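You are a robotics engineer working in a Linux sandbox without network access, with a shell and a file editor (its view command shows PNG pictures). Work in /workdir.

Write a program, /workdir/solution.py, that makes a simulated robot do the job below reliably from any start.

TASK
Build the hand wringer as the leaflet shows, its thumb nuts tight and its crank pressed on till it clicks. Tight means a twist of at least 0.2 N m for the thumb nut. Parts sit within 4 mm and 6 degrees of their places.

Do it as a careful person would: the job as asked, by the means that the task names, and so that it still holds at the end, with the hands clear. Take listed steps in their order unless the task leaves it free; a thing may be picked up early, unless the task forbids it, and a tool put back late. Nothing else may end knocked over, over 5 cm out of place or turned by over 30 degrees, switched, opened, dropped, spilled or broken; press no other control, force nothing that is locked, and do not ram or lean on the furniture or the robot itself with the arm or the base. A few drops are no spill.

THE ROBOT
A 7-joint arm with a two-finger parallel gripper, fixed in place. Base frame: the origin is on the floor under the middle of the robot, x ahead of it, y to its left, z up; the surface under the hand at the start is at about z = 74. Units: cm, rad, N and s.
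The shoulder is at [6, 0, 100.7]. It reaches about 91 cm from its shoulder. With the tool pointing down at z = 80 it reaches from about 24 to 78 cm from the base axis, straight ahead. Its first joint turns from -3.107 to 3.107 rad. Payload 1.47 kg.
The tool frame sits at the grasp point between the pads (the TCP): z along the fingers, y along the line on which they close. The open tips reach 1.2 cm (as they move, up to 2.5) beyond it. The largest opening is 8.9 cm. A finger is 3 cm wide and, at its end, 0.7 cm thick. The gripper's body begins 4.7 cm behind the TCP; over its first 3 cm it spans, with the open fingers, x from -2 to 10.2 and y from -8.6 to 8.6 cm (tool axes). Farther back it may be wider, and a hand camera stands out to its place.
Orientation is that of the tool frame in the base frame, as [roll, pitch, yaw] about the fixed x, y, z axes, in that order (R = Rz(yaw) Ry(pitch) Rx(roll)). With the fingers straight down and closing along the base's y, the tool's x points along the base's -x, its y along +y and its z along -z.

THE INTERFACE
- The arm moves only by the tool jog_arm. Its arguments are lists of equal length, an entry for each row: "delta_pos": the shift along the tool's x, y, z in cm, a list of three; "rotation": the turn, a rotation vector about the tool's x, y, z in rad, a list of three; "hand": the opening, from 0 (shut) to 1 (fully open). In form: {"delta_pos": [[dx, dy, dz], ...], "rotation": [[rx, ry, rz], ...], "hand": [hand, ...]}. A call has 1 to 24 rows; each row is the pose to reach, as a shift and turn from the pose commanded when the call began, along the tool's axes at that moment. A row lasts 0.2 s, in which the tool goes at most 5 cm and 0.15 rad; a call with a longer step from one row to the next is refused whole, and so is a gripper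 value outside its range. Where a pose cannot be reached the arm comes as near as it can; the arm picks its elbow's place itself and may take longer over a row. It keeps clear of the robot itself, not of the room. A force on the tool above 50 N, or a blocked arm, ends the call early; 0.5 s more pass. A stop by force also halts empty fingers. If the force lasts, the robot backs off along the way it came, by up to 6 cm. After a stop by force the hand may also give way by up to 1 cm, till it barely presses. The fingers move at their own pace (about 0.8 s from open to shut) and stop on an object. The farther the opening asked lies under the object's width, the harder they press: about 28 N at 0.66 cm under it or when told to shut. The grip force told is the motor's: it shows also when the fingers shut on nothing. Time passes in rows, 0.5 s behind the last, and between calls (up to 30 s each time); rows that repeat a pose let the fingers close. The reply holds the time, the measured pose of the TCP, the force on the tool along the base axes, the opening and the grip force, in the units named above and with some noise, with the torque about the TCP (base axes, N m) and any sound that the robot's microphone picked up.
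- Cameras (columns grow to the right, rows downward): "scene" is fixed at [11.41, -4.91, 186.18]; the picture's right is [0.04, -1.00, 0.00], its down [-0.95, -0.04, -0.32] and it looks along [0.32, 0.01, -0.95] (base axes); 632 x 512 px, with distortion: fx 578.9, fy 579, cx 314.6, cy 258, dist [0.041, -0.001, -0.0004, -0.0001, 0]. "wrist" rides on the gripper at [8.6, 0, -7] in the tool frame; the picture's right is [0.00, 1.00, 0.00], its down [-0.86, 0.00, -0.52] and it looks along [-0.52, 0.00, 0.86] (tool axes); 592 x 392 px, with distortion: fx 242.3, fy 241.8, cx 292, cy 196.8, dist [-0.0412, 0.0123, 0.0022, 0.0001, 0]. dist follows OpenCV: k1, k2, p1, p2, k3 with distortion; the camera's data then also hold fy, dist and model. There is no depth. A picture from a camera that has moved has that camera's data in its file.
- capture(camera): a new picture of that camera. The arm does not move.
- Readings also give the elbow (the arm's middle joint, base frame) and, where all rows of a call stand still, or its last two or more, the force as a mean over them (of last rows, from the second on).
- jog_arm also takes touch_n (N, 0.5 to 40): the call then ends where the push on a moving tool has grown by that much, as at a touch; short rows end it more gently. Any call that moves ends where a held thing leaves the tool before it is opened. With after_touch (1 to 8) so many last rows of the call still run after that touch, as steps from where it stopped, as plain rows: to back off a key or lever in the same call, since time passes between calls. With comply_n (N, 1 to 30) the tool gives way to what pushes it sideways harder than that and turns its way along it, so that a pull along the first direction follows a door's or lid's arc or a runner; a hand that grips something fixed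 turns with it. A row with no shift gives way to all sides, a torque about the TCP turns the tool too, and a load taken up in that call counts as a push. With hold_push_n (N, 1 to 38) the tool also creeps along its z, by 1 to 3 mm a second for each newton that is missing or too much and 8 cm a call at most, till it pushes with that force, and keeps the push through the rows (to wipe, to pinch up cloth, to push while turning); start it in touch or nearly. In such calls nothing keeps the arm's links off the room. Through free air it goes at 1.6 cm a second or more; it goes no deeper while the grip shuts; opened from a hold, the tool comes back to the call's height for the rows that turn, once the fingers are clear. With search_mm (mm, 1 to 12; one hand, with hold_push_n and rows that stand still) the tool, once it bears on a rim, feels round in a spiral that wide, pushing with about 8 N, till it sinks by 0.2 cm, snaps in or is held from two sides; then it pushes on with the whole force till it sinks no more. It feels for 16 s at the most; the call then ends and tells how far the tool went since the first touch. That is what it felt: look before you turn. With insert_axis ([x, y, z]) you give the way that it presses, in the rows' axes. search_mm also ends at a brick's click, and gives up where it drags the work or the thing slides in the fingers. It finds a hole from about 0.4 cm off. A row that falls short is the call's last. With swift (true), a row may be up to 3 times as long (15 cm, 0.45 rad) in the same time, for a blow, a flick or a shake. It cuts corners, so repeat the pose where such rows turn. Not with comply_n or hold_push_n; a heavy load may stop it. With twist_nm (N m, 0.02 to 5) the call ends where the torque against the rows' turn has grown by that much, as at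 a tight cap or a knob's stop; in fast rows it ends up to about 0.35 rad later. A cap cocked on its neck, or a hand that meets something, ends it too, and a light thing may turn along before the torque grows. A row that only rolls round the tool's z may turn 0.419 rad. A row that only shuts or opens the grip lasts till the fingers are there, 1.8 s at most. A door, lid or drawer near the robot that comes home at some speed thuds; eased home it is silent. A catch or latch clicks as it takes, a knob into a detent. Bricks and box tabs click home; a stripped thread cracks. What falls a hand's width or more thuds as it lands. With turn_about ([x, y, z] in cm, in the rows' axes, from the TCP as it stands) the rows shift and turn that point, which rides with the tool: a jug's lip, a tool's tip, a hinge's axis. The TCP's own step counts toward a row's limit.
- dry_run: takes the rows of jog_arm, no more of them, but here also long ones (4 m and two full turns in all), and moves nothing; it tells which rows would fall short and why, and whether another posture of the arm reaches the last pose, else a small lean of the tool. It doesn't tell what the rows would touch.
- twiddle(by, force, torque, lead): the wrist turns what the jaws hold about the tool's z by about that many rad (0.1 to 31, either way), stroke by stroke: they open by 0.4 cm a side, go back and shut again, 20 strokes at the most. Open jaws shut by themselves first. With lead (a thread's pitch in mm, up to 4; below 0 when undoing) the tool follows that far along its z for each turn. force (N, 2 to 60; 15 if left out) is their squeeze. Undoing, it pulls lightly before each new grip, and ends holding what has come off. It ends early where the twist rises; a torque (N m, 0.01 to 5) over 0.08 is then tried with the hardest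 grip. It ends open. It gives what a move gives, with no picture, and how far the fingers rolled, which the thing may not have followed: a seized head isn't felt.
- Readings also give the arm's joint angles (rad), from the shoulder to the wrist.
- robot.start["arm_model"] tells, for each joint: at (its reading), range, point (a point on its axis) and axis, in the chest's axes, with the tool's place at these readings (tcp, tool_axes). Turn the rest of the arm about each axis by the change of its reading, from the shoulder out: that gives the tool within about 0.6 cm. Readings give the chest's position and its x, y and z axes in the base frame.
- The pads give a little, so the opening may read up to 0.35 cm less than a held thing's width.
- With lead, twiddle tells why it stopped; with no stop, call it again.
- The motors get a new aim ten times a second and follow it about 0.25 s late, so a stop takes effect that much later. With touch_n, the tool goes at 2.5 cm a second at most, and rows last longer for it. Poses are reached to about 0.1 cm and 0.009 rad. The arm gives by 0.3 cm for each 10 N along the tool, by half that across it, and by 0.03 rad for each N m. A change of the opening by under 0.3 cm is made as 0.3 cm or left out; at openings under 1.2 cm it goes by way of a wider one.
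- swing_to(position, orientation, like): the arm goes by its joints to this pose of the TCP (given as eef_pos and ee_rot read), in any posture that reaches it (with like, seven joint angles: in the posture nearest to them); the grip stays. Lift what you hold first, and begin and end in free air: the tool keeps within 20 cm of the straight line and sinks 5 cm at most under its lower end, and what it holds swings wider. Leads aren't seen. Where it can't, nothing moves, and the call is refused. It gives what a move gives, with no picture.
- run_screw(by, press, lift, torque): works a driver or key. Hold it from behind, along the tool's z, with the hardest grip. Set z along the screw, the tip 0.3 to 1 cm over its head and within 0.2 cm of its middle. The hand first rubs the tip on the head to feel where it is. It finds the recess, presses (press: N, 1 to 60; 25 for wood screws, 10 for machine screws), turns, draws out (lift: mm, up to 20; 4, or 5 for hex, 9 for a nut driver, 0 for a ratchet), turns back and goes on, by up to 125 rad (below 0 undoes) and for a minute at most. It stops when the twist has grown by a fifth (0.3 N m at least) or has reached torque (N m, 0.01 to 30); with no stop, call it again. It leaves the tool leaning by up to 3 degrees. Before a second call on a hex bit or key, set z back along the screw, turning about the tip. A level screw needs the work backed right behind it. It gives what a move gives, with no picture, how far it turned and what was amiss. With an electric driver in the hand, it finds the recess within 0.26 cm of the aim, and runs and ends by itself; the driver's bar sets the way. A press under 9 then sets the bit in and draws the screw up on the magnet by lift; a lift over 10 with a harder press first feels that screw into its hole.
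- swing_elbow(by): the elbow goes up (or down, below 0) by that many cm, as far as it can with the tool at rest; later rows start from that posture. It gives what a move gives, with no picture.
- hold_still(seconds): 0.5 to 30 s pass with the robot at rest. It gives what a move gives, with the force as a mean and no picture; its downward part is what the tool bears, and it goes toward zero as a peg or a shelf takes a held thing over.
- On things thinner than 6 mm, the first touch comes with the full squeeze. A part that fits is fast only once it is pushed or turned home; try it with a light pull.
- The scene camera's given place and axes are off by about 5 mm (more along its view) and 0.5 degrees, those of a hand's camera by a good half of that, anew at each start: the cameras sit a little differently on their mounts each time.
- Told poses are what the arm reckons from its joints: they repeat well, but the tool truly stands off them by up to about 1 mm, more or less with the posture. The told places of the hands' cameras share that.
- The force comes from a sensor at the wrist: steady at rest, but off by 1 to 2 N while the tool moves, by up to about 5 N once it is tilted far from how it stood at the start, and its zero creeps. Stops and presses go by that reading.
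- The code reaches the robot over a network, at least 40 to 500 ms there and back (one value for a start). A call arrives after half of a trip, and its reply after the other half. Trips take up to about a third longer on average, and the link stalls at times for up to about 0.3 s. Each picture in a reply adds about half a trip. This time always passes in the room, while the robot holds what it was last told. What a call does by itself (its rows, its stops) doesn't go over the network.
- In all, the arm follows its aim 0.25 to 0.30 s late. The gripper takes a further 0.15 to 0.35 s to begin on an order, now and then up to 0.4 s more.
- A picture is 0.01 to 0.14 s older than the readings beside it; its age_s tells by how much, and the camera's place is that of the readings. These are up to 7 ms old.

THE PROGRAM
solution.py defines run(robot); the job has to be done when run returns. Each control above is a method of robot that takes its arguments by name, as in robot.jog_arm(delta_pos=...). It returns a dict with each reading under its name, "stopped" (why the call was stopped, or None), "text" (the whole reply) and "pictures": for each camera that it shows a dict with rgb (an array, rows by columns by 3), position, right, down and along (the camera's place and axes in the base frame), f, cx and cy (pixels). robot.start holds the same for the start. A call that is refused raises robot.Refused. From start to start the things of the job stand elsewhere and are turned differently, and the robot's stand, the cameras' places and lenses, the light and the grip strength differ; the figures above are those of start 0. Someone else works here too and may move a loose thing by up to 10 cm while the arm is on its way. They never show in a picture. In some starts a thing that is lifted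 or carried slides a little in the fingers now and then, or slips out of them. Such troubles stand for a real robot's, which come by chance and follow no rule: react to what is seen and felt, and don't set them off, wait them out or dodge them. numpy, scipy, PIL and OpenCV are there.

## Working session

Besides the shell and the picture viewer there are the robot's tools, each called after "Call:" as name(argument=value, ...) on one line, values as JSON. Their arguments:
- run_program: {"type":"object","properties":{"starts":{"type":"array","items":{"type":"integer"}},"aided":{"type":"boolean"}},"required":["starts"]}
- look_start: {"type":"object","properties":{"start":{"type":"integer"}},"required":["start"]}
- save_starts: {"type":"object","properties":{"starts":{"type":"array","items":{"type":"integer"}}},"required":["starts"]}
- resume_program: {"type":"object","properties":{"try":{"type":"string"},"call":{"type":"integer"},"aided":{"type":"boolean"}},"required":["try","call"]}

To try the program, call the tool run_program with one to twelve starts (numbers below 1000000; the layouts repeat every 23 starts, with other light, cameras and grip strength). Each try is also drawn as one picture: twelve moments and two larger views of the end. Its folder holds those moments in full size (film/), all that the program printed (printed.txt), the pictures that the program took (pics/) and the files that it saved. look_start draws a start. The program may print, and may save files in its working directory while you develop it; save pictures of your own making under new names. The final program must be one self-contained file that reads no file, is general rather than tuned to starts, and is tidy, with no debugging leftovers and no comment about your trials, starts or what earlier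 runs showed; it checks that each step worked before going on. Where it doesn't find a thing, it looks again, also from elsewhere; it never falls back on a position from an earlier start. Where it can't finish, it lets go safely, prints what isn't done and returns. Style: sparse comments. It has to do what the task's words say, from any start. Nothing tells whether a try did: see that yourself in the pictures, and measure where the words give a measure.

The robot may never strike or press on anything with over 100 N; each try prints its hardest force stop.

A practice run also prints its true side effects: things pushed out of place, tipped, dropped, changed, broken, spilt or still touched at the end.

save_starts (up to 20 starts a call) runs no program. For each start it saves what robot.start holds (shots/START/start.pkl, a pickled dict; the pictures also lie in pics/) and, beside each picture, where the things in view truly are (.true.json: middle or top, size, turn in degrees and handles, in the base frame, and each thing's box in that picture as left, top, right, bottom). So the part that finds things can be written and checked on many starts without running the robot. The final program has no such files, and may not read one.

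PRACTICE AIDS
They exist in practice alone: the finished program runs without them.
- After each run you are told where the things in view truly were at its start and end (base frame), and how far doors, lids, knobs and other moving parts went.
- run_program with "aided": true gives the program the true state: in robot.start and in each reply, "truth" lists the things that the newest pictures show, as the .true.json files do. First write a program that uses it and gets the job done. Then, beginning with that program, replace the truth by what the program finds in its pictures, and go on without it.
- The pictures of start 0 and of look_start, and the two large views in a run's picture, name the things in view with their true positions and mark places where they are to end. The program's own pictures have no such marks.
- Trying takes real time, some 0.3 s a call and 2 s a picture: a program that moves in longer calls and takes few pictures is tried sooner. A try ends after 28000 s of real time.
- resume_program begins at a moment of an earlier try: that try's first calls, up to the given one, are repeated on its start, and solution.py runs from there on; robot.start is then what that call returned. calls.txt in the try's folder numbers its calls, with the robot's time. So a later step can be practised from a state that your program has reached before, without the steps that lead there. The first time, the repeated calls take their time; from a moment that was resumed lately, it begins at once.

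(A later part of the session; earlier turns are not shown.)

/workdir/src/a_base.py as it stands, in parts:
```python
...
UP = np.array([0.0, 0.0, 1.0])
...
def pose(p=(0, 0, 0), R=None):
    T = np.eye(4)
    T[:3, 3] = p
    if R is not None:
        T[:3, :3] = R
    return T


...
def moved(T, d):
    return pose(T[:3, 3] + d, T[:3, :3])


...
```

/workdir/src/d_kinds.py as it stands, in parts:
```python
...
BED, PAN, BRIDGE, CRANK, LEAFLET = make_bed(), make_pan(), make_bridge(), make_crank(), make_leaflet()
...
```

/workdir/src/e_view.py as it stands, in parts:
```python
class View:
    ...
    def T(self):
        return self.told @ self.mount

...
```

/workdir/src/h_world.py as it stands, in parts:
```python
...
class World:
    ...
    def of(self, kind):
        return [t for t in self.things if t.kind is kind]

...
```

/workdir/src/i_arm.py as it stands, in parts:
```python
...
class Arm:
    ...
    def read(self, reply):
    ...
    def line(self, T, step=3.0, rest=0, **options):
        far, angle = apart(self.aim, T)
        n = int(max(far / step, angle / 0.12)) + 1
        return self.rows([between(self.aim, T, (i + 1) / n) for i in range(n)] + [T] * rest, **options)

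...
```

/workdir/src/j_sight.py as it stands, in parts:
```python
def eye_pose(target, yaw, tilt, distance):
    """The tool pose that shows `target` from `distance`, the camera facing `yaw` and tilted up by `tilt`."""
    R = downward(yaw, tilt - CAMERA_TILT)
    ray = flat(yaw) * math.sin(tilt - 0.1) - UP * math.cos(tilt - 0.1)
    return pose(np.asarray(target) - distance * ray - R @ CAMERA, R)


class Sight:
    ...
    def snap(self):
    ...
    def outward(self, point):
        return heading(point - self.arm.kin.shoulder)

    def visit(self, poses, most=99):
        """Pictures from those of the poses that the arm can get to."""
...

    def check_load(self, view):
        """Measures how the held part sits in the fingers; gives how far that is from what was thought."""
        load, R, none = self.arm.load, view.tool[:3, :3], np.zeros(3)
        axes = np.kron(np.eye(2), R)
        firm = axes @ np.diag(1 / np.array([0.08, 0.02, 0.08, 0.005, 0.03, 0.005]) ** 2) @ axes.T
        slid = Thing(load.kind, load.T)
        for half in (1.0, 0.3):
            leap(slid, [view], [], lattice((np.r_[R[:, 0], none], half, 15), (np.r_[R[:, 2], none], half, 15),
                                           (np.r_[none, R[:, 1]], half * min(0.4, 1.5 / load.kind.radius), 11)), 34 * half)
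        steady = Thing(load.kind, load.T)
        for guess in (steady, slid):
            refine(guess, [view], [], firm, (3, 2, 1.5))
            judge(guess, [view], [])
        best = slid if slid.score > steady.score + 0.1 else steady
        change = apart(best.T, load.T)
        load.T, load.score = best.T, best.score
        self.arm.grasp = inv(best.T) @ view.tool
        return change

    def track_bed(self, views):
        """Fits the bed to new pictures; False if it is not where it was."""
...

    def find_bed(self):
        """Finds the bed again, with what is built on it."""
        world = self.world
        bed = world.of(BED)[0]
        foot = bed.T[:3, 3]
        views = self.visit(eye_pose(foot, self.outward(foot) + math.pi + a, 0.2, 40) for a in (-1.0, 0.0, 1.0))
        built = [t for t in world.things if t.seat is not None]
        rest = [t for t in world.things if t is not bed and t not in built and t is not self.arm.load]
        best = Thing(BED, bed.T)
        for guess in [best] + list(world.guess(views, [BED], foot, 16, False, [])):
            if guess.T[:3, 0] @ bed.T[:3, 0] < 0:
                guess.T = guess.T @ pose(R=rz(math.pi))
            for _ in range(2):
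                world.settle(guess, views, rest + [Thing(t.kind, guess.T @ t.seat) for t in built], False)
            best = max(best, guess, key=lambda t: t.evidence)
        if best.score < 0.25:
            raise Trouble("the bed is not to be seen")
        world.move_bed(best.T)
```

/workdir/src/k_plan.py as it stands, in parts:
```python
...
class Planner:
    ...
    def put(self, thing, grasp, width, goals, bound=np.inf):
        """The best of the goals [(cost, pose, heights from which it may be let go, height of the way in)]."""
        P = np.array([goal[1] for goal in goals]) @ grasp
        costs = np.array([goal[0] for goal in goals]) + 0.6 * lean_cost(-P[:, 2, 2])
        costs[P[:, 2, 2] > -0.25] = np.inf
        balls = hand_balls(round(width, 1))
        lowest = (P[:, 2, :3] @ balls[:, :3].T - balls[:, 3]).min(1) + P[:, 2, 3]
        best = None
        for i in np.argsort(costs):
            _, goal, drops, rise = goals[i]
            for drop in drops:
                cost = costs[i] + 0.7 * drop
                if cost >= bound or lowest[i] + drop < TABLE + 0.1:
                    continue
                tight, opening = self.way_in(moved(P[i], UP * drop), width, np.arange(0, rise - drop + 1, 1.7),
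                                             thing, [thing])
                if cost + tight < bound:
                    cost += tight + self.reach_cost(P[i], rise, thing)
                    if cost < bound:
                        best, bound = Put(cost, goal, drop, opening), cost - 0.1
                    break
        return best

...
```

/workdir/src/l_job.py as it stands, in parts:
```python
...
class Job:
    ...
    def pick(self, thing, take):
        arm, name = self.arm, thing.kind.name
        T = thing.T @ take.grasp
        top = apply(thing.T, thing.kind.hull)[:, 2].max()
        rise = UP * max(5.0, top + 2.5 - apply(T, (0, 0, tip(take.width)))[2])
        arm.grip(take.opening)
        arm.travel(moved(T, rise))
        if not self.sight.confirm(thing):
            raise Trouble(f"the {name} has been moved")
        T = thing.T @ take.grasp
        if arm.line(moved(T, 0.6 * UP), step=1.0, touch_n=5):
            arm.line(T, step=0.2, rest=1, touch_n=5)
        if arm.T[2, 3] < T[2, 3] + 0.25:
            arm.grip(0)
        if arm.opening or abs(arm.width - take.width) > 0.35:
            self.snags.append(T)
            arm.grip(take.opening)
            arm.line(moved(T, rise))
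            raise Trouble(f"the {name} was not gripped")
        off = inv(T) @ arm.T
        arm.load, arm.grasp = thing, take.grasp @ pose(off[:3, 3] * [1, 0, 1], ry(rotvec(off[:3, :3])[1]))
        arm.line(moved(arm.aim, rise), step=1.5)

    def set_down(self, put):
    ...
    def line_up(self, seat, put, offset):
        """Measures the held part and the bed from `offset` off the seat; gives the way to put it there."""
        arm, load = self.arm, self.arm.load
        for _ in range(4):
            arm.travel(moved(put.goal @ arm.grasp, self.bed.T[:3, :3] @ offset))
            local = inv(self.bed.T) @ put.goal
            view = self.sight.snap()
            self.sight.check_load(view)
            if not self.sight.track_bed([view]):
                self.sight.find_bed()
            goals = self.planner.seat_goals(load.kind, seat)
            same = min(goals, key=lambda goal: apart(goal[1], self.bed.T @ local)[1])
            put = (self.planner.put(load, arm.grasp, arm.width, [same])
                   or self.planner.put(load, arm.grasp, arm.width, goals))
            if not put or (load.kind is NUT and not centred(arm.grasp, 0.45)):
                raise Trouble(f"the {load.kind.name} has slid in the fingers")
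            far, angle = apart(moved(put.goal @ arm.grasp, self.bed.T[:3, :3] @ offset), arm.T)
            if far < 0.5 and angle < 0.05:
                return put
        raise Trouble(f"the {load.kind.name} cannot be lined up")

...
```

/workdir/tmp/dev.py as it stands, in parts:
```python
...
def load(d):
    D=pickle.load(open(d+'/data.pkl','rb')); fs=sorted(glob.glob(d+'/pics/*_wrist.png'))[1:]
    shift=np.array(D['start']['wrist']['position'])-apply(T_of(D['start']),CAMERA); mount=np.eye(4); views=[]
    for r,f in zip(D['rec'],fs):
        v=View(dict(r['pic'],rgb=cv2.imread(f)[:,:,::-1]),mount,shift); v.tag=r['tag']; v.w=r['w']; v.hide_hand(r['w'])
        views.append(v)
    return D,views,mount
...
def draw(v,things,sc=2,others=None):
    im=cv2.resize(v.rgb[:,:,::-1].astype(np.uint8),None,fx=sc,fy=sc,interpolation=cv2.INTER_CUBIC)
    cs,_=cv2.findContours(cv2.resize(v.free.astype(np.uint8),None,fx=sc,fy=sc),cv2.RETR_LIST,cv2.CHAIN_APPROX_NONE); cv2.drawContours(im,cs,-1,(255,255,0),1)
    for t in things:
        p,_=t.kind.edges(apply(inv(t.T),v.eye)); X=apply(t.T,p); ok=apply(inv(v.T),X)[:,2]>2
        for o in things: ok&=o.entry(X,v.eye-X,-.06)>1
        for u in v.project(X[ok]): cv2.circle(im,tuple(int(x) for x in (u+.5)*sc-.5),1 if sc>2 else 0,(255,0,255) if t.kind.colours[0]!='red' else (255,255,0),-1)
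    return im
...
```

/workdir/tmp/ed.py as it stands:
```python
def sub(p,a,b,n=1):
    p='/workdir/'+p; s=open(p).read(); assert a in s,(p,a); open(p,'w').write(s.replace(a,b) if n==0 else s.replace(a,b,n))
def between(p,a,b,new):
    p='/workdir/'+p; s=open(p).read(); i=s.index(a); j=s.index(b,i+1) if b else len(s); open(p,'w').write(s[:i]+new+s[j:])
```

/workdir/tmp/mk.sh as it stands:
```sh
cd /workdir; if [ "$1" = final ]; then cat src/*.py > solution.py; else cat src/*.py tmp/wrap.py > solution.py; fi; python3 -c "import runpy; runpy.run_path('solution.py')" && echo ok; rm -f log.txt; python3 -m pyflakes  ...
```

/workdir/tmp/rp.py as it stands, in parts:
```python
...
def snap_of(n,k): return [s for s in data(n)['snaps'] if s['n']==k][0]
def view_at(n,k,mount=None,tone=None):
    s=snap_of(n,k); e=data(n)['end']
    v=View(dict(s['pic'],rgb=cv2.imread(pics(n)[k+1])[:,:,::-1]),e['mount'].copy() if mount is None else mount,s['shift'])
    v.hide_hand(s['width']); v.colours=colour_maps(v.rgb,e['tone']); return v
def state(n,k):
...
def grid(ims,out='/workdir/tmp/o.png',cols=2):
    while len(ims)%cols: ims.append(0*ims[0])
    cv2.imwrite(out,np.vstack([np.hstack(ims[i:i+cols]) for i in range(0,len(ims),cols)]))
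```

View /workdir/tmp/o.png

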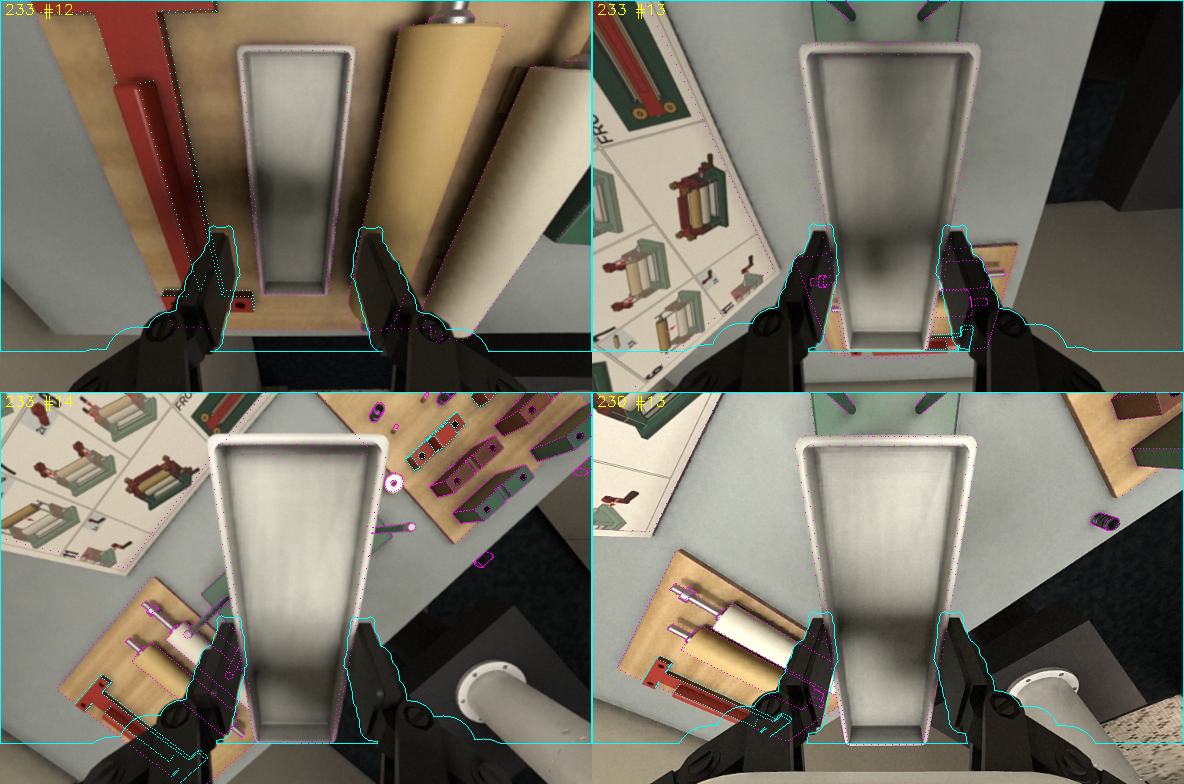

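```bash
cd /workdir; export OMP_NUM_THREADS=1 OPENBLAS_NUM_THREADS=1; python3 -c "
exec(open('tmp/rp.py').read())
ims=[]
for n in (233,230):
    j=state(n,13); v=view_at(n,13); s=snap_of(n,13)
    print([t for t in s['truth'] if 'pan' in t['name']], j.arm.load.middle, j.arm.T[:3,3], v.tool[:3,3])
    ims.append(draw(v,[j.arm.load],2)[40:760,380:820])
    print(j.sight.check_load(v), j.arm.load.middle)
    ims.append(draw(v,[j.arm.load],2)[40:760,380:820])
grid(ims,cols=4)
"; grep -E 'check_load|track' runs/017_start230/log.txt runs/017_start236/log.txt | cut -c1-170 | head -20
```

```text
[{'name': 'drip pan', 'centre': [48.1, 8.2, 92.4], 'size': [18.0, 5.6, 1.6], 'yaw': -95.0, 'tilt': 0, 'foot_top_z': [91.5, 93.2]}] [48.11  8.25 92.73] [48.13  8.18 94.85] [48.11  8.19 94.8 ]
(np.float64(0.623778465911262), np.float64(0.0011930915010797871)) [48.13  8.48 92.15]
[{'name': 'drip pan', 'centre': [47.5, -1.3, 92.9], 'size': [18.0, 5.6, 1.6], 'yaw': -45.0, 'tilt': 0, 'foot_top_z': [92.0, 93.7]}] [47.55 -1.29 92.85] [47.63 -1.31 94.99] [47.58 -1.34 95.01]
(np.float64(0.015233548383349681), np.float64(0.002850466446028856)) [47.54 -1.3  92.84]
runs/017_start230/log.txt:  check_load s0.65 d[-0.01  0.01  0.01] a[ 0.05 -0.14 -0.08] terr [ 0.04  0.   -0.06] tilt 0.0 cpu0
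runs/017_start230/log.txt:  track_bed False seen False s0.00 d[ 0.01 -0.03  0.  ] a[ 0.    0.   -0.02] cpu0
runs/017_start230/log.txt:    check_load s0.61 d[ 0.    0.   -0.01] a[ 0.06 -0.07  0.02] terr [ 0.03  0.06 -0.04] tilt 0.0 cpu0
runs/017_start230/log.txt:  check_load s0.69 d[-0.33  0.01  0.11] a[-0.02  0.26  0.01] terr [-0.2   0.19 -0.02] tilt 0.0 cpu0
runs/017_start230/log.txt:  track_bed False seen False s0.00 d[ 0.02 -0.02  0.  ] a[ 0.   -0.   -0.01] cpu0
runs/017_start230/log.txt:    check_load s0.62 d[ 0.   -0.   -0.01] a[0.   0.03 0.09] terr [-0.25 -0.03 -0.12] tilt 0.0 cpu0
runs/017_start230/log.txt:  check_load s0.65 d[-0.01  0.01  0.  ] a[ 0.   -0.11  0.01] terr [-0.04 -0.02 -0.02] tilt 0.0 cpu0
runs/017_start230/log.txt:  track_bed False seen False s0.00 d[-0.01 -0.01 -0.  ] a[ 0.    0.   -0.02] cpu0
runs/017_start230/log.txt:    check_load s0.65 d[-0.    0.   -0.01] a[ 0.   -0.03 -0.01] terr [0.1  0.   0.01] tilt 1.0 cpu0
runs/017_start230/log.txt:  check_load s0.60 d[-0.    0.01  0.04] a[-0.01 -0.19 -0.03] terr [-0.01  0.04  0.  ] tilt 0.0 cpu0
runs/017_start230/log.txt:  track_bed False seen False s0.00 d[-0.   -0.02 -0.  ] a[ 0.    0.   -0.02] cpu0
runs/017_start230/log.txt:    check_load s0.58 d[ 0.01  0.   -0.03] a[ 0.02  0.1  -0.07] terr [ 0.04  0.02 -0.03] tilt 0.0 cpu0
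runs/017_start230/log.txt:  check_load s0.64 d[-0.01  0.01  0.01] a[0.02 0.05 0.06] terr [-0.04  0.   -0.06] tilt 0.0 cpu0
runs/017_start230/log.txt:  track_bed False seen False s0.00 d[-0.   -0.01  0.  ] a[ 0.    0.   -0.02] cpu0
runs/017_start230/log.txt:    check_load s0.57 d[ 0.    0.   -0.01] a[ 0.07 -0.03 -0.02] terr [ 0.02 -0.   -0.04] tilt 0.0 cpu0
runs/017_start230/log.txt:  check_load s0.57 d[-0.    0.01 -0.01] a[ 0.03 -0.17 -0.08] terr [ 0.05 -0.02  0.02] tilt 0.0 cpu0
runs/017_start230/log.txt:  track_bed False seen False s0.00 d[ 0.02 -0.02 -0.  ] a[ 0.  0. -0.] cpu0
runs/017_start230/log.txt:    check_load s0.56 d[-0.02 -0.   -0.02] a[ 0.    0.1  -0.03] terr [ 0.03  0.02 -0.04] tilt 0.0 cpu0
runs/017_start230/log.txt:  check_load s0.65 d[0.   0.01 0.01] a[ 0.   -0.11 -0.02] terr [ 0.03 -0.01 -0.08] tilt 0.0 cpu0
runs/017_start230/log.txt:  track_bed False seen False s0.00 d[ 0.02 -0.04 -0.  ] a[ 0.    0.   -0.02] cpu0
```

View /workdir/tmp/o.png

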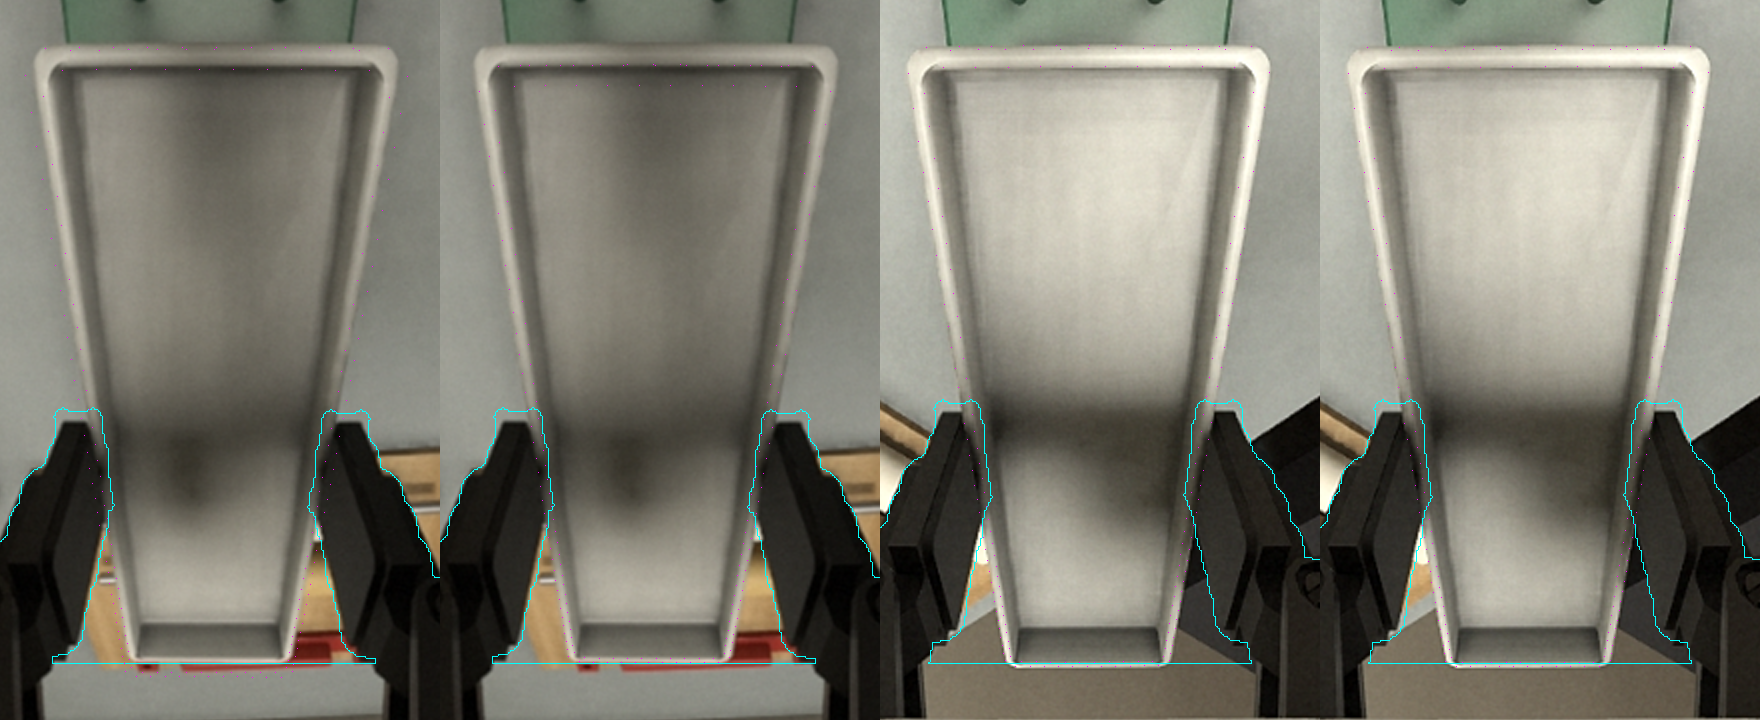

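```bash
cd /workdir; cat > /tmp/e1.py <<'EOF'
exec(open('/workdir/tmp/ed.py').read())
between('src/j_sight.py','    def find_bed','        built = ','''    def find_bed(self):
        """Finds the bed again, with what is built on it, looking past the held part."""
        world, here = self.world, self.arm.aim
        if self.track_bed(self.visit((moved(here, here[:3, 1] * side + 5 * UP) for side in (12, -12)), 1)):
            return
        bed = world.of(BED)[0]
        foot = bed.T[:3, 3]
        poses = ((eye_pose(foot, self.outward(foot) + math.pi + a, 0.2, 40), side) for a, side in
                 ((-1.0, 16), (-1.0, -16), (1.0, 16), (1.0, -16), (0.0, 16), (0.0, -16)))
        views = self.visit((T @ pose((0, side, 0)) for T, side in poses), 4)
''')
sub('src/l_job.py','''        arm, load = self.arm, self.arm.load
        for _ in range(4):''','''        arm, load, searched = self.arm, self.arm.load, False
        for _ in range(4):''')
sub('src/l_job.py','''            if not self.sight.track_bed([view]):
                self.sight.find_bed()
''','''            if not self.sight.track_bed([view]) and not searched:
                self.sight.find_bed()
                searched = True
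''')
sub('src/k_plan.py','''P = np.array([goal[1] for goal in goals]) @ grasp''','''P = np.array([goal[1] for goal in goals]).reshape(-1, 4, 4) @ grasp''')
sub('src/l_job.py','''        arm.line(moved(arm.aim, rise), step=1.5)
''','''        self.sight.memorise()
        arm.line(moved(arm.aim, rise), step=1.5)
''')
sub('src/j_sight.py','''    def check_load(''','''    def memorise(self):
        self.snap()

    def check_load(''')
sub('src/j_sight.py','''steady.score + 0.1 else''','''steady.score + (0.3 if load.kind is PAN else 0.1) else''')
EOF
python3 /tmp/e1.py; bash tmp/mk.sh
```

```text
ok
```

Call:
run_program(starts=[230,233,236,240], aided=true)

```text
start 230: the program ran to its end; ended at 420 s after 191 calls; force stops 0; side effects: none; picture: runs/018_start230/film.png
truly, at the start (base frame, cm): wringer bed middle [47.5, -1.3, 82.5], turned 135.0 degrees; drip pan middle [46.8, 34.7, 75.7], turned 1.0 degrees; pedestal block middle [35.0, -28.8, 77.4], turned -2.0 degrees; wooden block middle [40.5, -28.8, 76.9], turned -2.0 degrees; pressure block middle [46.0, -28.8, 76.7], turned -2.0 degrees; pedestal block middle [35.0, -41.2, 77.4], turned 2.0 degrees; wooden block middle [40.5, -41.2, 76.9], turned 2.0 degrees; pressure block middle [46.0, -41.2, 76.7], turned 2.0 degrees; drive roller middle [47.3, 21.2, 76.9], turned -89.0 degrees; idle roller middle [47.0, 28.1, 76.9], turned -89.0 degrees; wringer bridge middle [46.6, 42.7, 76.2], turned 1.0 degrees; pressure spring middle [30.7, -19.9, 75.2], turned 59.0 degrees; pressure spring middle [52.8, -38.4, 76.1], turned -160.0 degrees; pressure spring middle [51.2, -34.6, 76.1], turned 170.0 degrees; pressure spring middle [52.1, -51.3, 75.2], turned -67.0 degrees; thumb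 nut middle [49.6, -19.6, 74.8], turned -103.0 degrees
truly, at the end (base frame, cm): wringer bed middle [47.5, -1.3, 82.5], turned 135.0 degrees; drip pan middle [61.0, -43.9, 75.7], turned 6.0 degrees; pedestal block middle [35.0, -28.8, 77.4], turned -2.0 degrees; wooden block middle [40.5, -28.8, 76.9], turned -2.0 degrees; pressure block middle [46.0, -28.8, 76.7], turned -2.0 degrees; pedestal block middle [35.0, -41.2, 77.4], turned 2.0 degrees; wooden block middle [40.5, -41.2, 76.9], turned 2.0 degrees; pressure block middle [46.0, -41.2, 76.7], turned 2.0 degrees; drive roller middle [47.3, 21.2, 76.9], turned -89.0 degrees; idle roller middle [47.0, 28.1, 76.9], turned -89.0 degrees; wringer bridge middle [46.6, 42.7, 76.2], turned 1.0 degrees; pressure spring middle [30.7, -19.9, 75.2], turned 59.0 degrees; pressure spring middle [52.8, -38.4, 76.1], turned -160.0 degrees; pressure spring middle [51.2, -34.6, 76.1], turned 170.0 degrees; pressure spring middle [52.1, -51.3, 75.2], turned -67.0 degrees; thumb nut middle [49.6, -19.6, 74.8], turned -103.0 degrees
Not done (the drip pan cannot be gripped): drip pan, pedestal block, pedestal block, drive roller, wooden block, wooden block, idle roller, pressure block, pressure block, spring, spring, spring, spring, bridge, thumb nut, thumb nut, thumb nut, thumb nut, crank

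start 233: the program ran to its end; ended at 1626 s after 579 calls; force stops 0; side effects: none; picture: runs/018_start233/film.png
truly, at the start (base frame, cm): wringer bed middle [48.2, 8.2, 82.5], turned -95.0 degrees; drip pan middle [47.0, 42.8, 75.7], turned -1.0 degrees; pedestal block middle [35.0, -18.8, 77.4], turned -2.0 degrees; wooden block middle [40.5, -18.8, 76.9], turned -2.0 degrees; pressure block middle [46.0, -18.8, 76.7], turned -2.0 degrees; pedestal block middle [33.6, -32.8, 77.4], turned 177.0 degrees; wooden block middle [40.5, -31.2, 76.9], turned 2.0 degrees; pressure block middle [46.0, -31.2, 76.7], turned 2.0 degrees; drive roller middle [46.9, 29.2, 76.9], turned -91.0 degrees; idle roller middle [46.9, 36.2, 76.9], turned -91.0 degrees; wringer bridge middle [47.1, 50.8, 76.2], turned -1.0 degrees; pressure spring middle [54.9, -15.4, 76.1], turned -61.0 degrees; pressure spring middle [49.6, -23.8, 76.1], turned 141.0 degrees; pressure spring middle [53.2, -31.6, 76.1], turned 109.0 degrees; pressure spring middle [39.9, -40.9, 75.2], turned 163.0 degrees; thumb nut middle [46.1, -11.1, 75.0], turned -151.0 degrees
truly, at the end (base frame, cm): wringer bed middle [48.2, 8.2, 82.5], turned -95.0 degrees; drip pan middle [48.3, 8.3, 76.9], turned -95.0 degrees; pedestal block middle [49.4, 19.7, 78.6], turned 85.0 degrees; wooden block middle [47.2, -3.3, 83.1], turned 85.0 degrees; pressure block middle [49.4, 19.7, 87.0], turned -96.0 degrees; pedestal block middle [47.2, -3.2, 78.6], turned -95.0 degrees; wooden block middle [49.4, 19.7, 83.1], turned 84.0 degrees; pressure block middle [47.2, -3.2, 87.0], turned 84.0 degrees; drive roller middle [48.5, 10.0, 81.1], turned -5.0 degrees; idle roller middle [48.3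, 8.4, 85.2], turned -6.0 degrees; wringer bridge middle [48.3, 8.3, 90.7], turned 85.0 degrees; pressure spring middle [52.3, 19.4, 88.2], turned -25.0 degrees; pressure spring middle [46.4, 20.0, 88.2], turned 128.0 degrees; pressure spring middle [44.2, -3.0, 88.2], turned -165.0 degrees; pressure spring middle [50.2, -3.5, 88.2], turned -129.0 degrees; thumb nut middle [44.1, -2.9, 91.0], turned -79.0 degrees

start 236: the program ran to its end; ended at 167 s after 87 calls; force stops 0; side effects: wr foot0 is still touched; picture: runs/018_start236/film.png
truly, at the start (base frame, cm): wringer bed middle [43.3, 36.6, 82.5], turned -143.0 degrees; drip pan middle [18.7, 64.7, 75.7], turned 45.0 degrees; pedestal block middle [74.8, 4.5, 76.5], turned 141.0 degrees; wooden block middle [52.6, 8.2, 76.9], turned -32.0 degrees; pressure block middle [60.0, 19.2, 76.7], turned 43.0 degrees; pedestal block middle [61.0, 2.7, 77.4], turned 47.0 degrees; wooden block middle [63.9, 8.9, 76.9], turned 44.0 degrees; pressure block middle [68.7, 10.5, 76.7], turned 47.0 degrees; drive roller middle [28.5, 55.2, 76.9], turned -45.0 degrees; idle roller middle [23.4, 60.0, 76.9], turned -45.0 degrees; wringer bridge middle [13.1, 70.4, 76.2], turned 45.0 degrees; pressure spring middle [54.1, 26.5, 75.2], turned 170.0 degrees; pressure spring middle [67.0, 18.8, 76.1], turned -79.0 degrees; pressure spring middle [70.1, 16.9, 76.1], turned -45.0 degrees; pressure spring middle [77.1, 12.5, 76.1], turned -79.0 degrees; thumb nut middle [62.6, 29.0, 75.7], turned -169.0 degrees
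truly, at the end (base frame, cm): wringer bed middle [43.3, 36.6, 82.5], turned -143.0 degrees; drip pan middle [43.3, 36.6, 76.9], turned 37.0 degrees; pedestal block middle [61.6, 27.2, 94.8], turned -86.0 degrees; wooden block middle [52.6, 8.2, 76.9], turned -32.0 degrees; pressure block middle [60.0, 19.2, 76.7], turned 43.0 degrees; pedestal block middle [34.0, 29.8, 78.6], turned 36.0 degrees; wooden block middle [63.8, 8.9, 76.9], turned 44.0 degrees; pressure block middle [68.7, 10.5, 76.7], turned 47.0 degrees; drive roller middle [28.5, 55.2, 76.9], turned -45.0 degrees; idle roller middle [23.4, 60.0, 76.9], turned -45.0 degrees; wringer bridge middle [13.1, 70.4, 76.2], turned 45.0 degrees; pressure spring middle [54.1, 26.5, 75.2], turned 170.0 degrees; pressure spring middle [67.0, 18.8, 76.1], turned -79.0 degrees; pressure spring middle [70.1, 16.9, 76.1], turned -45.0 degrees; pressure spring middle [77.1, 12.5, 76.1], turned -79.0 degrees; thumb nut middle [62.6, 29.0, 75.7], turned -169.0 degrees
Not done (a swing was refused: it found no way there; nothing moved): pedestal block, drive roller, wooden block, wooden block, idle roller, pressure block, pressure block, spring, spring, spring, spring, bridge, thumb nut, thumb nut, thumb nut, thumb nut, crank
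    ~^^^^^^^^^^^^^^^
  File "solution.py", line 1766, in set_down
    arm.travel(moved(put.goal @ arm.grasp, 4 * UP))
    ~~~~~~~~~~^^^^^^^^^^^^^^^^^^^^^^^^^^^^^^^^^^^^^
  File "solution.py", line 1198, in travel
    self.cross(T)
    ~~~~~~~~~~^^^
  File "solution.py", line 1214, in cross
    self.swing(*stop)
    ~~~~~~~~~~^^^^^^^
  File "solution.py", line 1188, in swing
    raise NoWay(f"a swing was refused: {why}")
<run_path>.NoWay: a swing was refused: it found no way there; nothing moved

start 240: the program ran to its end; ended at 1767 s after 608 calls; force stops 0; side effects: none; picture: runs/018_start240/film.png
truly, at the start (base frame, cm): wringer bed middle [29.0, 31.9, 82.5], turned -34.0 degrees; drip pan middle [8.4, 63.2, 75.7], turned 45.0 degrees; pedestal block middle [45.1, 11.5, 77.4], turned 43.0 degrees; wooden block middle [49.0, 15.4, 76.9], turned 43.0 degrees; pressure block middle [52.9, 19.2, 76.7], turned 43.0 degrees; pedestal block middle [53.9, 2.7, 77.4], turned 47.0 degrees; wooden block middle [57.8, 6.6, 76.9], turned 47.0 degrees; pressure block middle [61.7, 10.5, 76.7], turned 47.0 degrees; drive roller middle [18.1, 53.7, 76.9], turned -45.0 degrees; idle roller middle [13.1, 58.5, 76.9], turned -45.0 degrees; wringer bridge middle [2.8, 68.9, 76.2], turned 45.0 degrees; pressure spring middle [50.2, -0.6, 75.2], turned 170.0 degrees; pressure spring middle [73.5, 19.7, 76.1], turned -37.0 degrees; pressure spring middle [70.1, 17.1, 76.1], turned 168.0 degrees; pressure spring middle [63.4, -0.7, 75.2], turned -57.0 degrees; thumb nut middle [54.4, 27.9, 75.7], turned -44.0 degrees
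truly, at the end (base frame, cm): wringer bed middle [29.1, 31.9, 82.5], turned -34.0 degrees; drip pan middle [29.1, 32.0, 76.9], turned 146.0 degrees; pedestal block middle [19.6, 38.5, 78.6], turned 146.0 degrees; wooden block middle [19.5, 38.5, 83.1], turned 146.0 degrees; pressure block middle [19.6, 38.3, 87.0], turned 146.0 degrees; pedestal block middle [38.6, 25.4, 78.6], turned 146.0 degrees; wooden block middle [38.6, 25.4, 83.1], turned 146.0 degrees; pressure block middle [38.6, 25.4, 87.0], turned 146.0 degrees; drive roller middle [27.7, 33.0, 81.1], turned 56.0 degrees; idle roller middle [29.2, 31.8, 85.2], turned -124.0 degrees; wringer bridge middle [29.0, 32.0, 90.7], turned 146.0 degrees; pressure spring middle [36.9, 23.0, 88.2], turned -171.0 degrees; pressure spring middle [40.3, 28.0, 88.2], turned -26.0 degrees; pressure spring middle [17.9, 35.9, 88.2], turned -136.0 degrees; pressure spring middle [21.3, 40.9, 88.2], turned 28.0 degrees; thumb nut middle [36.9, 23.0, 91.0], turned -90.0 degrees
```

View /workdir/runs/018_start233/film.png

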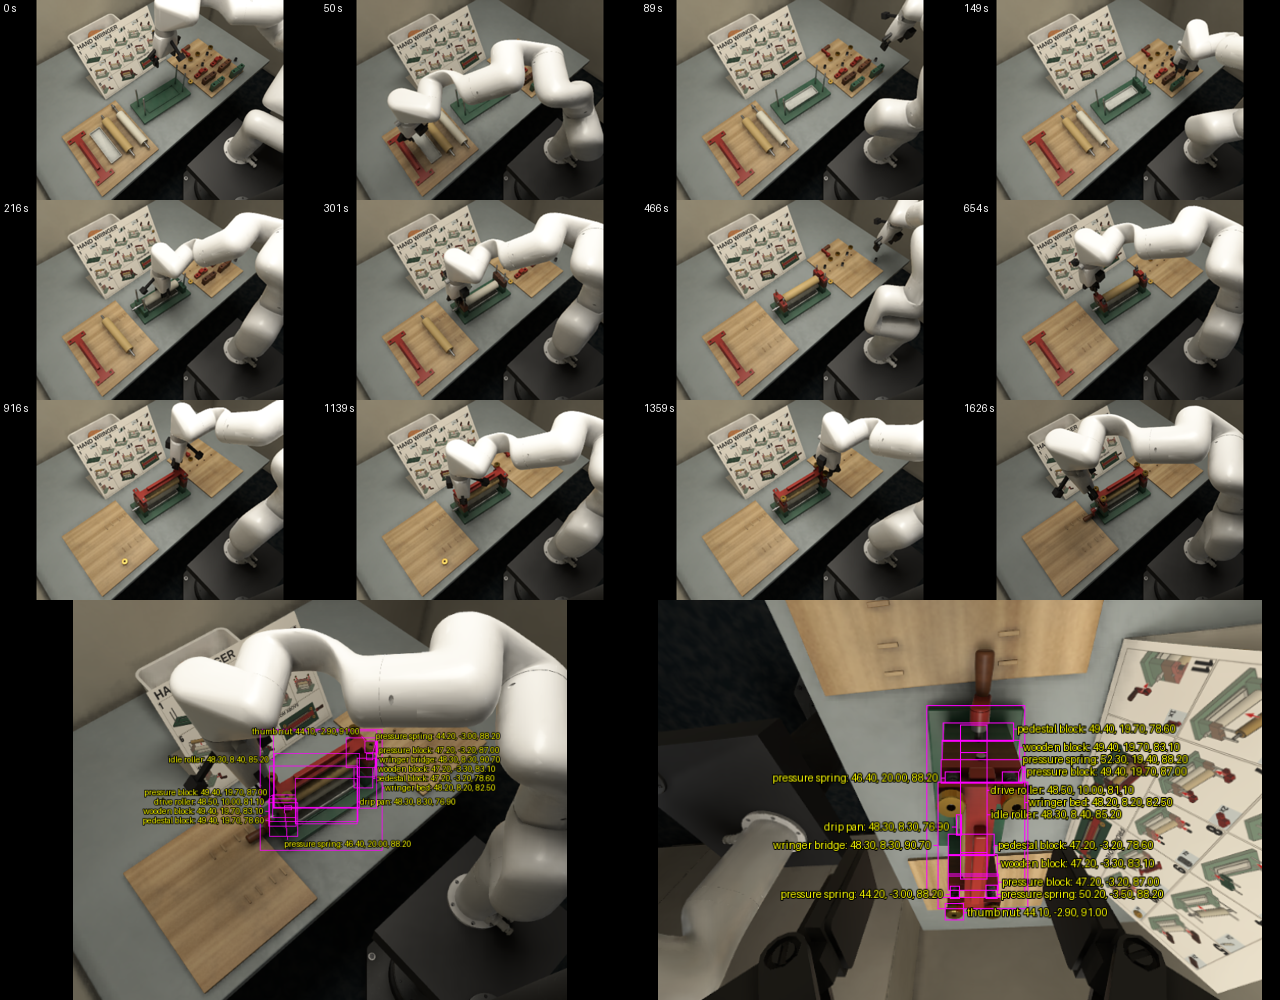

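```bash
cd /workdir; tail -1 runs/018_start233/log.txt; grep -vE '^ *\.[0-9]+ |snap #|^   [a-z].* yaw|> (pick|mount|to)|^step done|look at' runs/018_start233/log.txt | sed 's/ cpu[0-9]*$//; s/seen True //; s/ tilt 0.0$//; s/True/T/; s/  */ /g' | cut -c1-130 | grep -vE '^ ?(look |confirm T|track_bed T)' | head -130
```

```text
END real 2686 cpu 134
survey mount [-0.15 -0.2 0.15] [-0.18 -0.21 -0.16]
plan 1.7+0.2 w6.7/8.1/8.1 l12/12 p[ 2.1 -0.5 -2.3] drop 0.0
plan 1.7+0.3 w6.7/8.1/8.1 l12/12 p[ 2.1 -0.5 -2.3] drop 0.0
STEP drip pan [0. 0. 2.1] call 18
 plan 1.5+0.3 w5.6/6.3/7.0 l0/0 p[0. 0. 0.7] drop 0.0
 check_load s0.63 d[0.03 0. 0.05] a[-0. -0.02 -0.03] terr [-0.08 0.03 -0.16]
 track_bed False seen False s0.00 d[-0.01 -0.01 0. ] a[ 0. 0. -0.]
 > find_bed ()
 find_bed []
 check_load s0.63 d[ 0.01 -0. 0.03] a[ 0.01 0.13 -0. ] terr [-0.04 0.01 -0.16]
 track_bed False seen False s0.00 d[ 0.02 -0.03 0. ] a[-0. -0. 0.05]
 lower T left [ 0.04 0.04 -0.06]
 seated T s0.78 d[0.04 0.09 0.04] a[ 0.12 -0.13 0.02] terr [-0.06 -0.01 -0.12]
STEP pedestal block [-11.5 0. 2.1] call 43
 plan 1.1+0.3 w2.2/3.6/3.6 l30/30 p[0. 2.6 3.6] drop 0.0
 check_load s0.56 d[ 0.06 -0. -0.05] a[-0. 0.27 -0.16] terr [0. 0. 0.01]
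 lower T left [0.01 0. 0.13]
 seated T s0.63 d[-0.07 0.01 0.08] a[-0.21 0.08 0.11] terr [ 0.03 0.02 -0.15]
STEP pedestal block [11.5 0. 2.1] call 69
 plan 1.1+0.4 w2.2/3.6/3.6 l30/30 p[0. 2.6 3.6] drop 0.0
 check_load s0.60 d[ 0.02 0. -0.05] a[-0.01 -0.13 -0.11] terr [ 0.01 -0.02 -0.03]
 lower T left [0.03 0.05 0.12]
 seated T s0.68 d[-0.04 0.05 0.07] a[-0.22 0.06 0.18] terr [-0. -0.08 -0.1 ]
STEP drive roller [0. 0. 7.1] call 93
 plan 0.5+0.2 w4.0/5.4/5.4 l0/-0 p[ 0. 0. -1.] drop 0.0
 check_load s0.64 d[-0.03 -0.01 0.06] a[ 0. 0.24 -0.04] terr [-0. -0.17 -0.07] tilt 90.0
 track_bed False seen False s0.00 d[-0.02 0.01 -0. ] a[0. 0. 0.02]
 > find_bed ()
 find_bed []
 check_load s0.56 d[-0.01 0. 0.1 ] a[-0. -0.07 -0.07] terr [-0.05 -0.19 -0.01] tilt 90.0
 track_bed False seen False s0.00 d[-0.04 0.01 -0. ] a[0. 0. 0.09]
 lower T left [ 0.02 -0.08 0.07]
 seated T s0.71 d[-0.02 0.07 -0.02] a[ 0.66 -0.06 0.09] terr [-0.1 -0.15 -0.09] tilt 90.0
STEP wooden block [-11.5 0. 7.1] call 119
 plan 0.6+0.0 w2.2/3.6/3.6 l0/0 p[0. 0. 3.3] drop 0.0
 check_load s0.66 d[ 0.01 -0. -0.01] a[ 0.04 0.01 -0.03] terr [-0.08 -0.03 -0.05]
 lower T left [0.03 0.01 0.12]
 seated T s0.61 d[ 0.01 -0.01 0.07] a[-0.41 0.06 0.38] terr [-0.06 0.05 -0.1 ]
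STEP wooden block [11.5 0. 7.1] call 144
 plan 0.5+0.1 w2.2/3.6/3.6 l-0/0 p[0. 0. 3.3] drop 0.0
 check_load s0.72 d[ 0.02 -0.01 -0.03] a[ 0.19 -0.19 0.05] terr [-0.07 -0. -0.03] tilt 1.0
 lower False left [-0. 0.05 0.44]
 check_load s0.70 d[ 0.01 -0.01 -0.01] a[ 0.13 0.06 -0. ] terr [-0.03 -0.02 -0.03]
 lower False left [ 0.02 -0.05 0.52]
 check_load s0.73 d[-0. -0. 0.01] a[ 0.09 -0.02 -0. ] terr [ 0. 0.02 -0.04]
 lower T left [ 0.02 -0.02 0.06]
 seated T s0.70 d[-0.02 0.08 0.03] a[ 0.23 -0.2 -0. ] terr [-0. -0.02 -0.03]
STEP idle roller [ 0. 0. 11.2] call 182
 plan 0.3+0.2 w4.0/5.4/5.4 l-0/-0 p[ 1.5 -0. -1. ] drop 0.0
 check_load s0.48 d[0.01 0. 0.08] a[-0. 0.09 0.03] terr [-0.03 -0.16 0.02] tilt 89.0
 lower T left [0. 0.04 0.04]
 seated T s0.65 d[ 0.04 -0.01 0.17] a[ 1.07 -0.1 0.05] terr [-0.12 -0.16 -0.07] tilt 90.0
STEP pressure block [-11.5 0. 11.15] call 204
 plan 0.5+0.3 w2.1/3.5/3.5 l12/12 p[0. 0. 2.3] drop 0.4
 check_load s0.75 d[0.01 0. 0.32] a[-0.01 1.39 0.04] terr [-0.06 0.05 -0.12] tilt 1.0
 lower T left [-0. 0. 0.17]
 seated T s0.66 d[0.05 0.04 0.17] a[ 0.56 -0.27 0.01] terr [-0.05 -0.02 -0.2 ]
STEP pressure block [11.5 0. 11.15] call 229
 plan 0.6+0.4 w2.1/3.5/3.5 l0/0 p[0. 0. 2.3] drop 0.4
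 check_load s0.63 d[-0.01 -0. 0. ] a[ 0.03 -0.54 -0.07] terr [-0.01 0.06 -0.04]
 lower T left [0.06 0.01 0.16]
 seated T s0.61 d[0.05 0.03 0.11] a[ 0.1 -0.61 -0.43] terr [-0.11 0.01 -0.16]
STEP spring [-11.5 -3. 13. ] call 257
 plan 0.8+0.6 w1.5/2.9/2.9 l0/0 p[ 0.1 -0.5 0.7] drop 0.0
 check_load s0.34 d[-0.03 0. -0.01] a[0. 0.19 0. ] terr [-0.07 0.03 -0.13]
 lower T left [-0.02 -0.01 0.09]
 seated T s0.58 d[-0.05 -0.02 0.05] a[-0.79 -1.33 0.01] terr [-0.07 -0.01 -0.19]
STEP spring [11.5 3. 13. ] call 282
 plan 0.8+0.7 w1.5/2.9/2.9 l0/0 p[-0.5 0. 0.7] drop 0.0
 check_load s0.34 d[-0.02 0. -0.01] a[ 0.01 -0.51 -0. ] terr [-0.15 0. -0.1 ]
 lower T left [ 0.02 -0.03 0.03]
 seated T s0.47 d[ 0.01 0.02 -0.03] a[ 1.41 -0.72 0. ] terr [-0.13 -0.02 -0.13]
STEP spring [-11.5 3. 13. ] call 307
 plan 0.9+0.7 w1.5/2.9/2.9 l0/0 p[0.1 0.5 0.7] drop 0.0
 check_load s0.34 d[-0.04 -0. -0.03] a[ 0. 0.31 -0. ] terr [-0.05 0.08 -0.07]
 lower T left [ 0.01 -0.03 0.14]
 seated T s0.51 d[-0.04 -0.03 -0. ] a[-1.03 -0.59 -0. ] terr [-0.09 0.06 -0.17]
STEP spring [11.5 -3. 13. ] call 332
 plan 0.7+0.7 w1.5/2.9/2.9 l0/-0 p[ 0.4 -0.3 0.7] drop 0.0
 check_load s0.22 d[-0.01 0. -0. ] a[-0.01 0.61 0. ] terr [-0.1 -0.04 -0.2 ]
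 lower T left [0.07 0.01 0.03]
 seated T s0.45 d[0. 0.03 0. ] a[ 1.29 -0.19 -0. ] terr [-0.14 -0.01 -0.12]
STEP bridge [ 0. 0. 15.4] call 359
 plan 0.3+0.2 w1.4/2.8/2.8 l-0/-0 p[0. 0. 1.5] drop 0.0
 check_load s0.00 d[-0.05 -0.01 0.02] a[-0. -0.01 0.02] terr [-0.09 -0.07 -0.03]
 lower T left [-0.02 -0.03 0.1 ]
 seated T s0.65 d[0.02 0.06 0.08] a[-0.21 0.66 0.21] terr [-0.04 0.01 -0.07]
STEP thumb nut [-11.5 -3. 16.2] call 383
 plan NONE
 plan 2.1+0.0 w2.6/4.0/4.0 l-2/12 p[0. 0. 1.] drop 0.0
 > set_down
 check_load s0.61 d[ 0.02 -0. 0.01] a[ 0.03 0.81 -0.01] terr [ 0.03 -0.05 0.01] tilt 4.0
 plan 0.7+0.1 w2.6/4.0/4.0 l0/0 p[0. 0. 0.5] drop 0.0
 check_load s0.62 d[0.02 0. 0. ] a[ 0. 0.37 -0. ] terr [-6.66 18.21 17. ]
 screw_on T left [-0.05 0.04 0.13]
 seated T s0.65 d[-0.04 0.01 -0. ] a[ 1.58 -0.29 0.01] terr [-6.64 18.28 15.18]
STEP thumb nut [11.5 3. 16.2] call 441
 plan 0.7+0.1 w2.6/4.0/4.0 l0/-0 p[0. 0. 0.5] drop 0.0
 check_load s0.63 d[-0.02 0. -0.02] a[-0. 0.49 -0. ] terr [ 11.3 -21.06 17.07]
 screw_on T left [ 0.01 -0.03 0.12]
 seated T s0.57 d[0.03 0.01 0.06] a[ 0.28 -0.02 -0. ] terr [-0.01 -0.02 -0.07]
STEP thumb nut [-11.5 3. 16.2] call 472
 plan 0.7+0.1 w2.6/4.0/4.0 l0/0 p[0. 0. 0.5] drop 0.0
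 check_load s0.63 d[-0.02 0. -0.03] a[ 0.01 -0.59 -0. ] terr [-0.03 0.07 -0.03]
 screw_on T left [-0.01 -0. 0.17]
 seated T s0.71 d[-0. 0.02 0.07] a[-1.26 0.7 -0. ] terr [ 0. -0.05 -0.11]
STEP thumb nut [11.5 -3. 16.2] call 503
 plan 0.7+0.1 w2.6/4.0/4.0 l0/-0 p[0. 0. 0.5] drop 0.0
 check_load s0.59 d[0.02 0.01 0.01] a[-0. 1.49 -0. ] terr [ 8.21 22.18 1.75]
 screw_on T left [ 0.07 -0.04 0.26]
 seated T s0.56 d[ 0.01 -0.01 0.02] a[ 0.49 -0.32 -0. ] terr [ 5.99 -0.59 -0.07]
STEP crank [15. 0. 7.1] call 533
 plan 1.5+0.2 w6.7/8.1/8.1 l12/12 p[ 2.1 -0.5 -2.3] drop 0.0
 check_load s0.34 d[ 0.07 0. -0.03] a[-0.04 -0.96 -0.05] 
 track_bed False seen False s0.00 d[ 0. -0.02 0. ] a[ 0. -0. 0.02]
 > find_bed ()
 track_bed False seen False s0.00 d[ 0.03 -0.01 -0. ] a[-0. -0. -0.]
 find_bed []
 check_load s0.34 d[ 0.01 0.01 -0.02] a[-0.03 -0.11 -0.04] 
 track_bed False seen False s0.00 d[-0.05 0.02 0. ] a[-0. 0. 0.02]
 press_on T left [-0.08 0.03 0.02]
 seated T s0.24 d[-0.02 0. 0.06] a[ 0.16 -0.25 0.13] 
END real 2686 cpu 134
```

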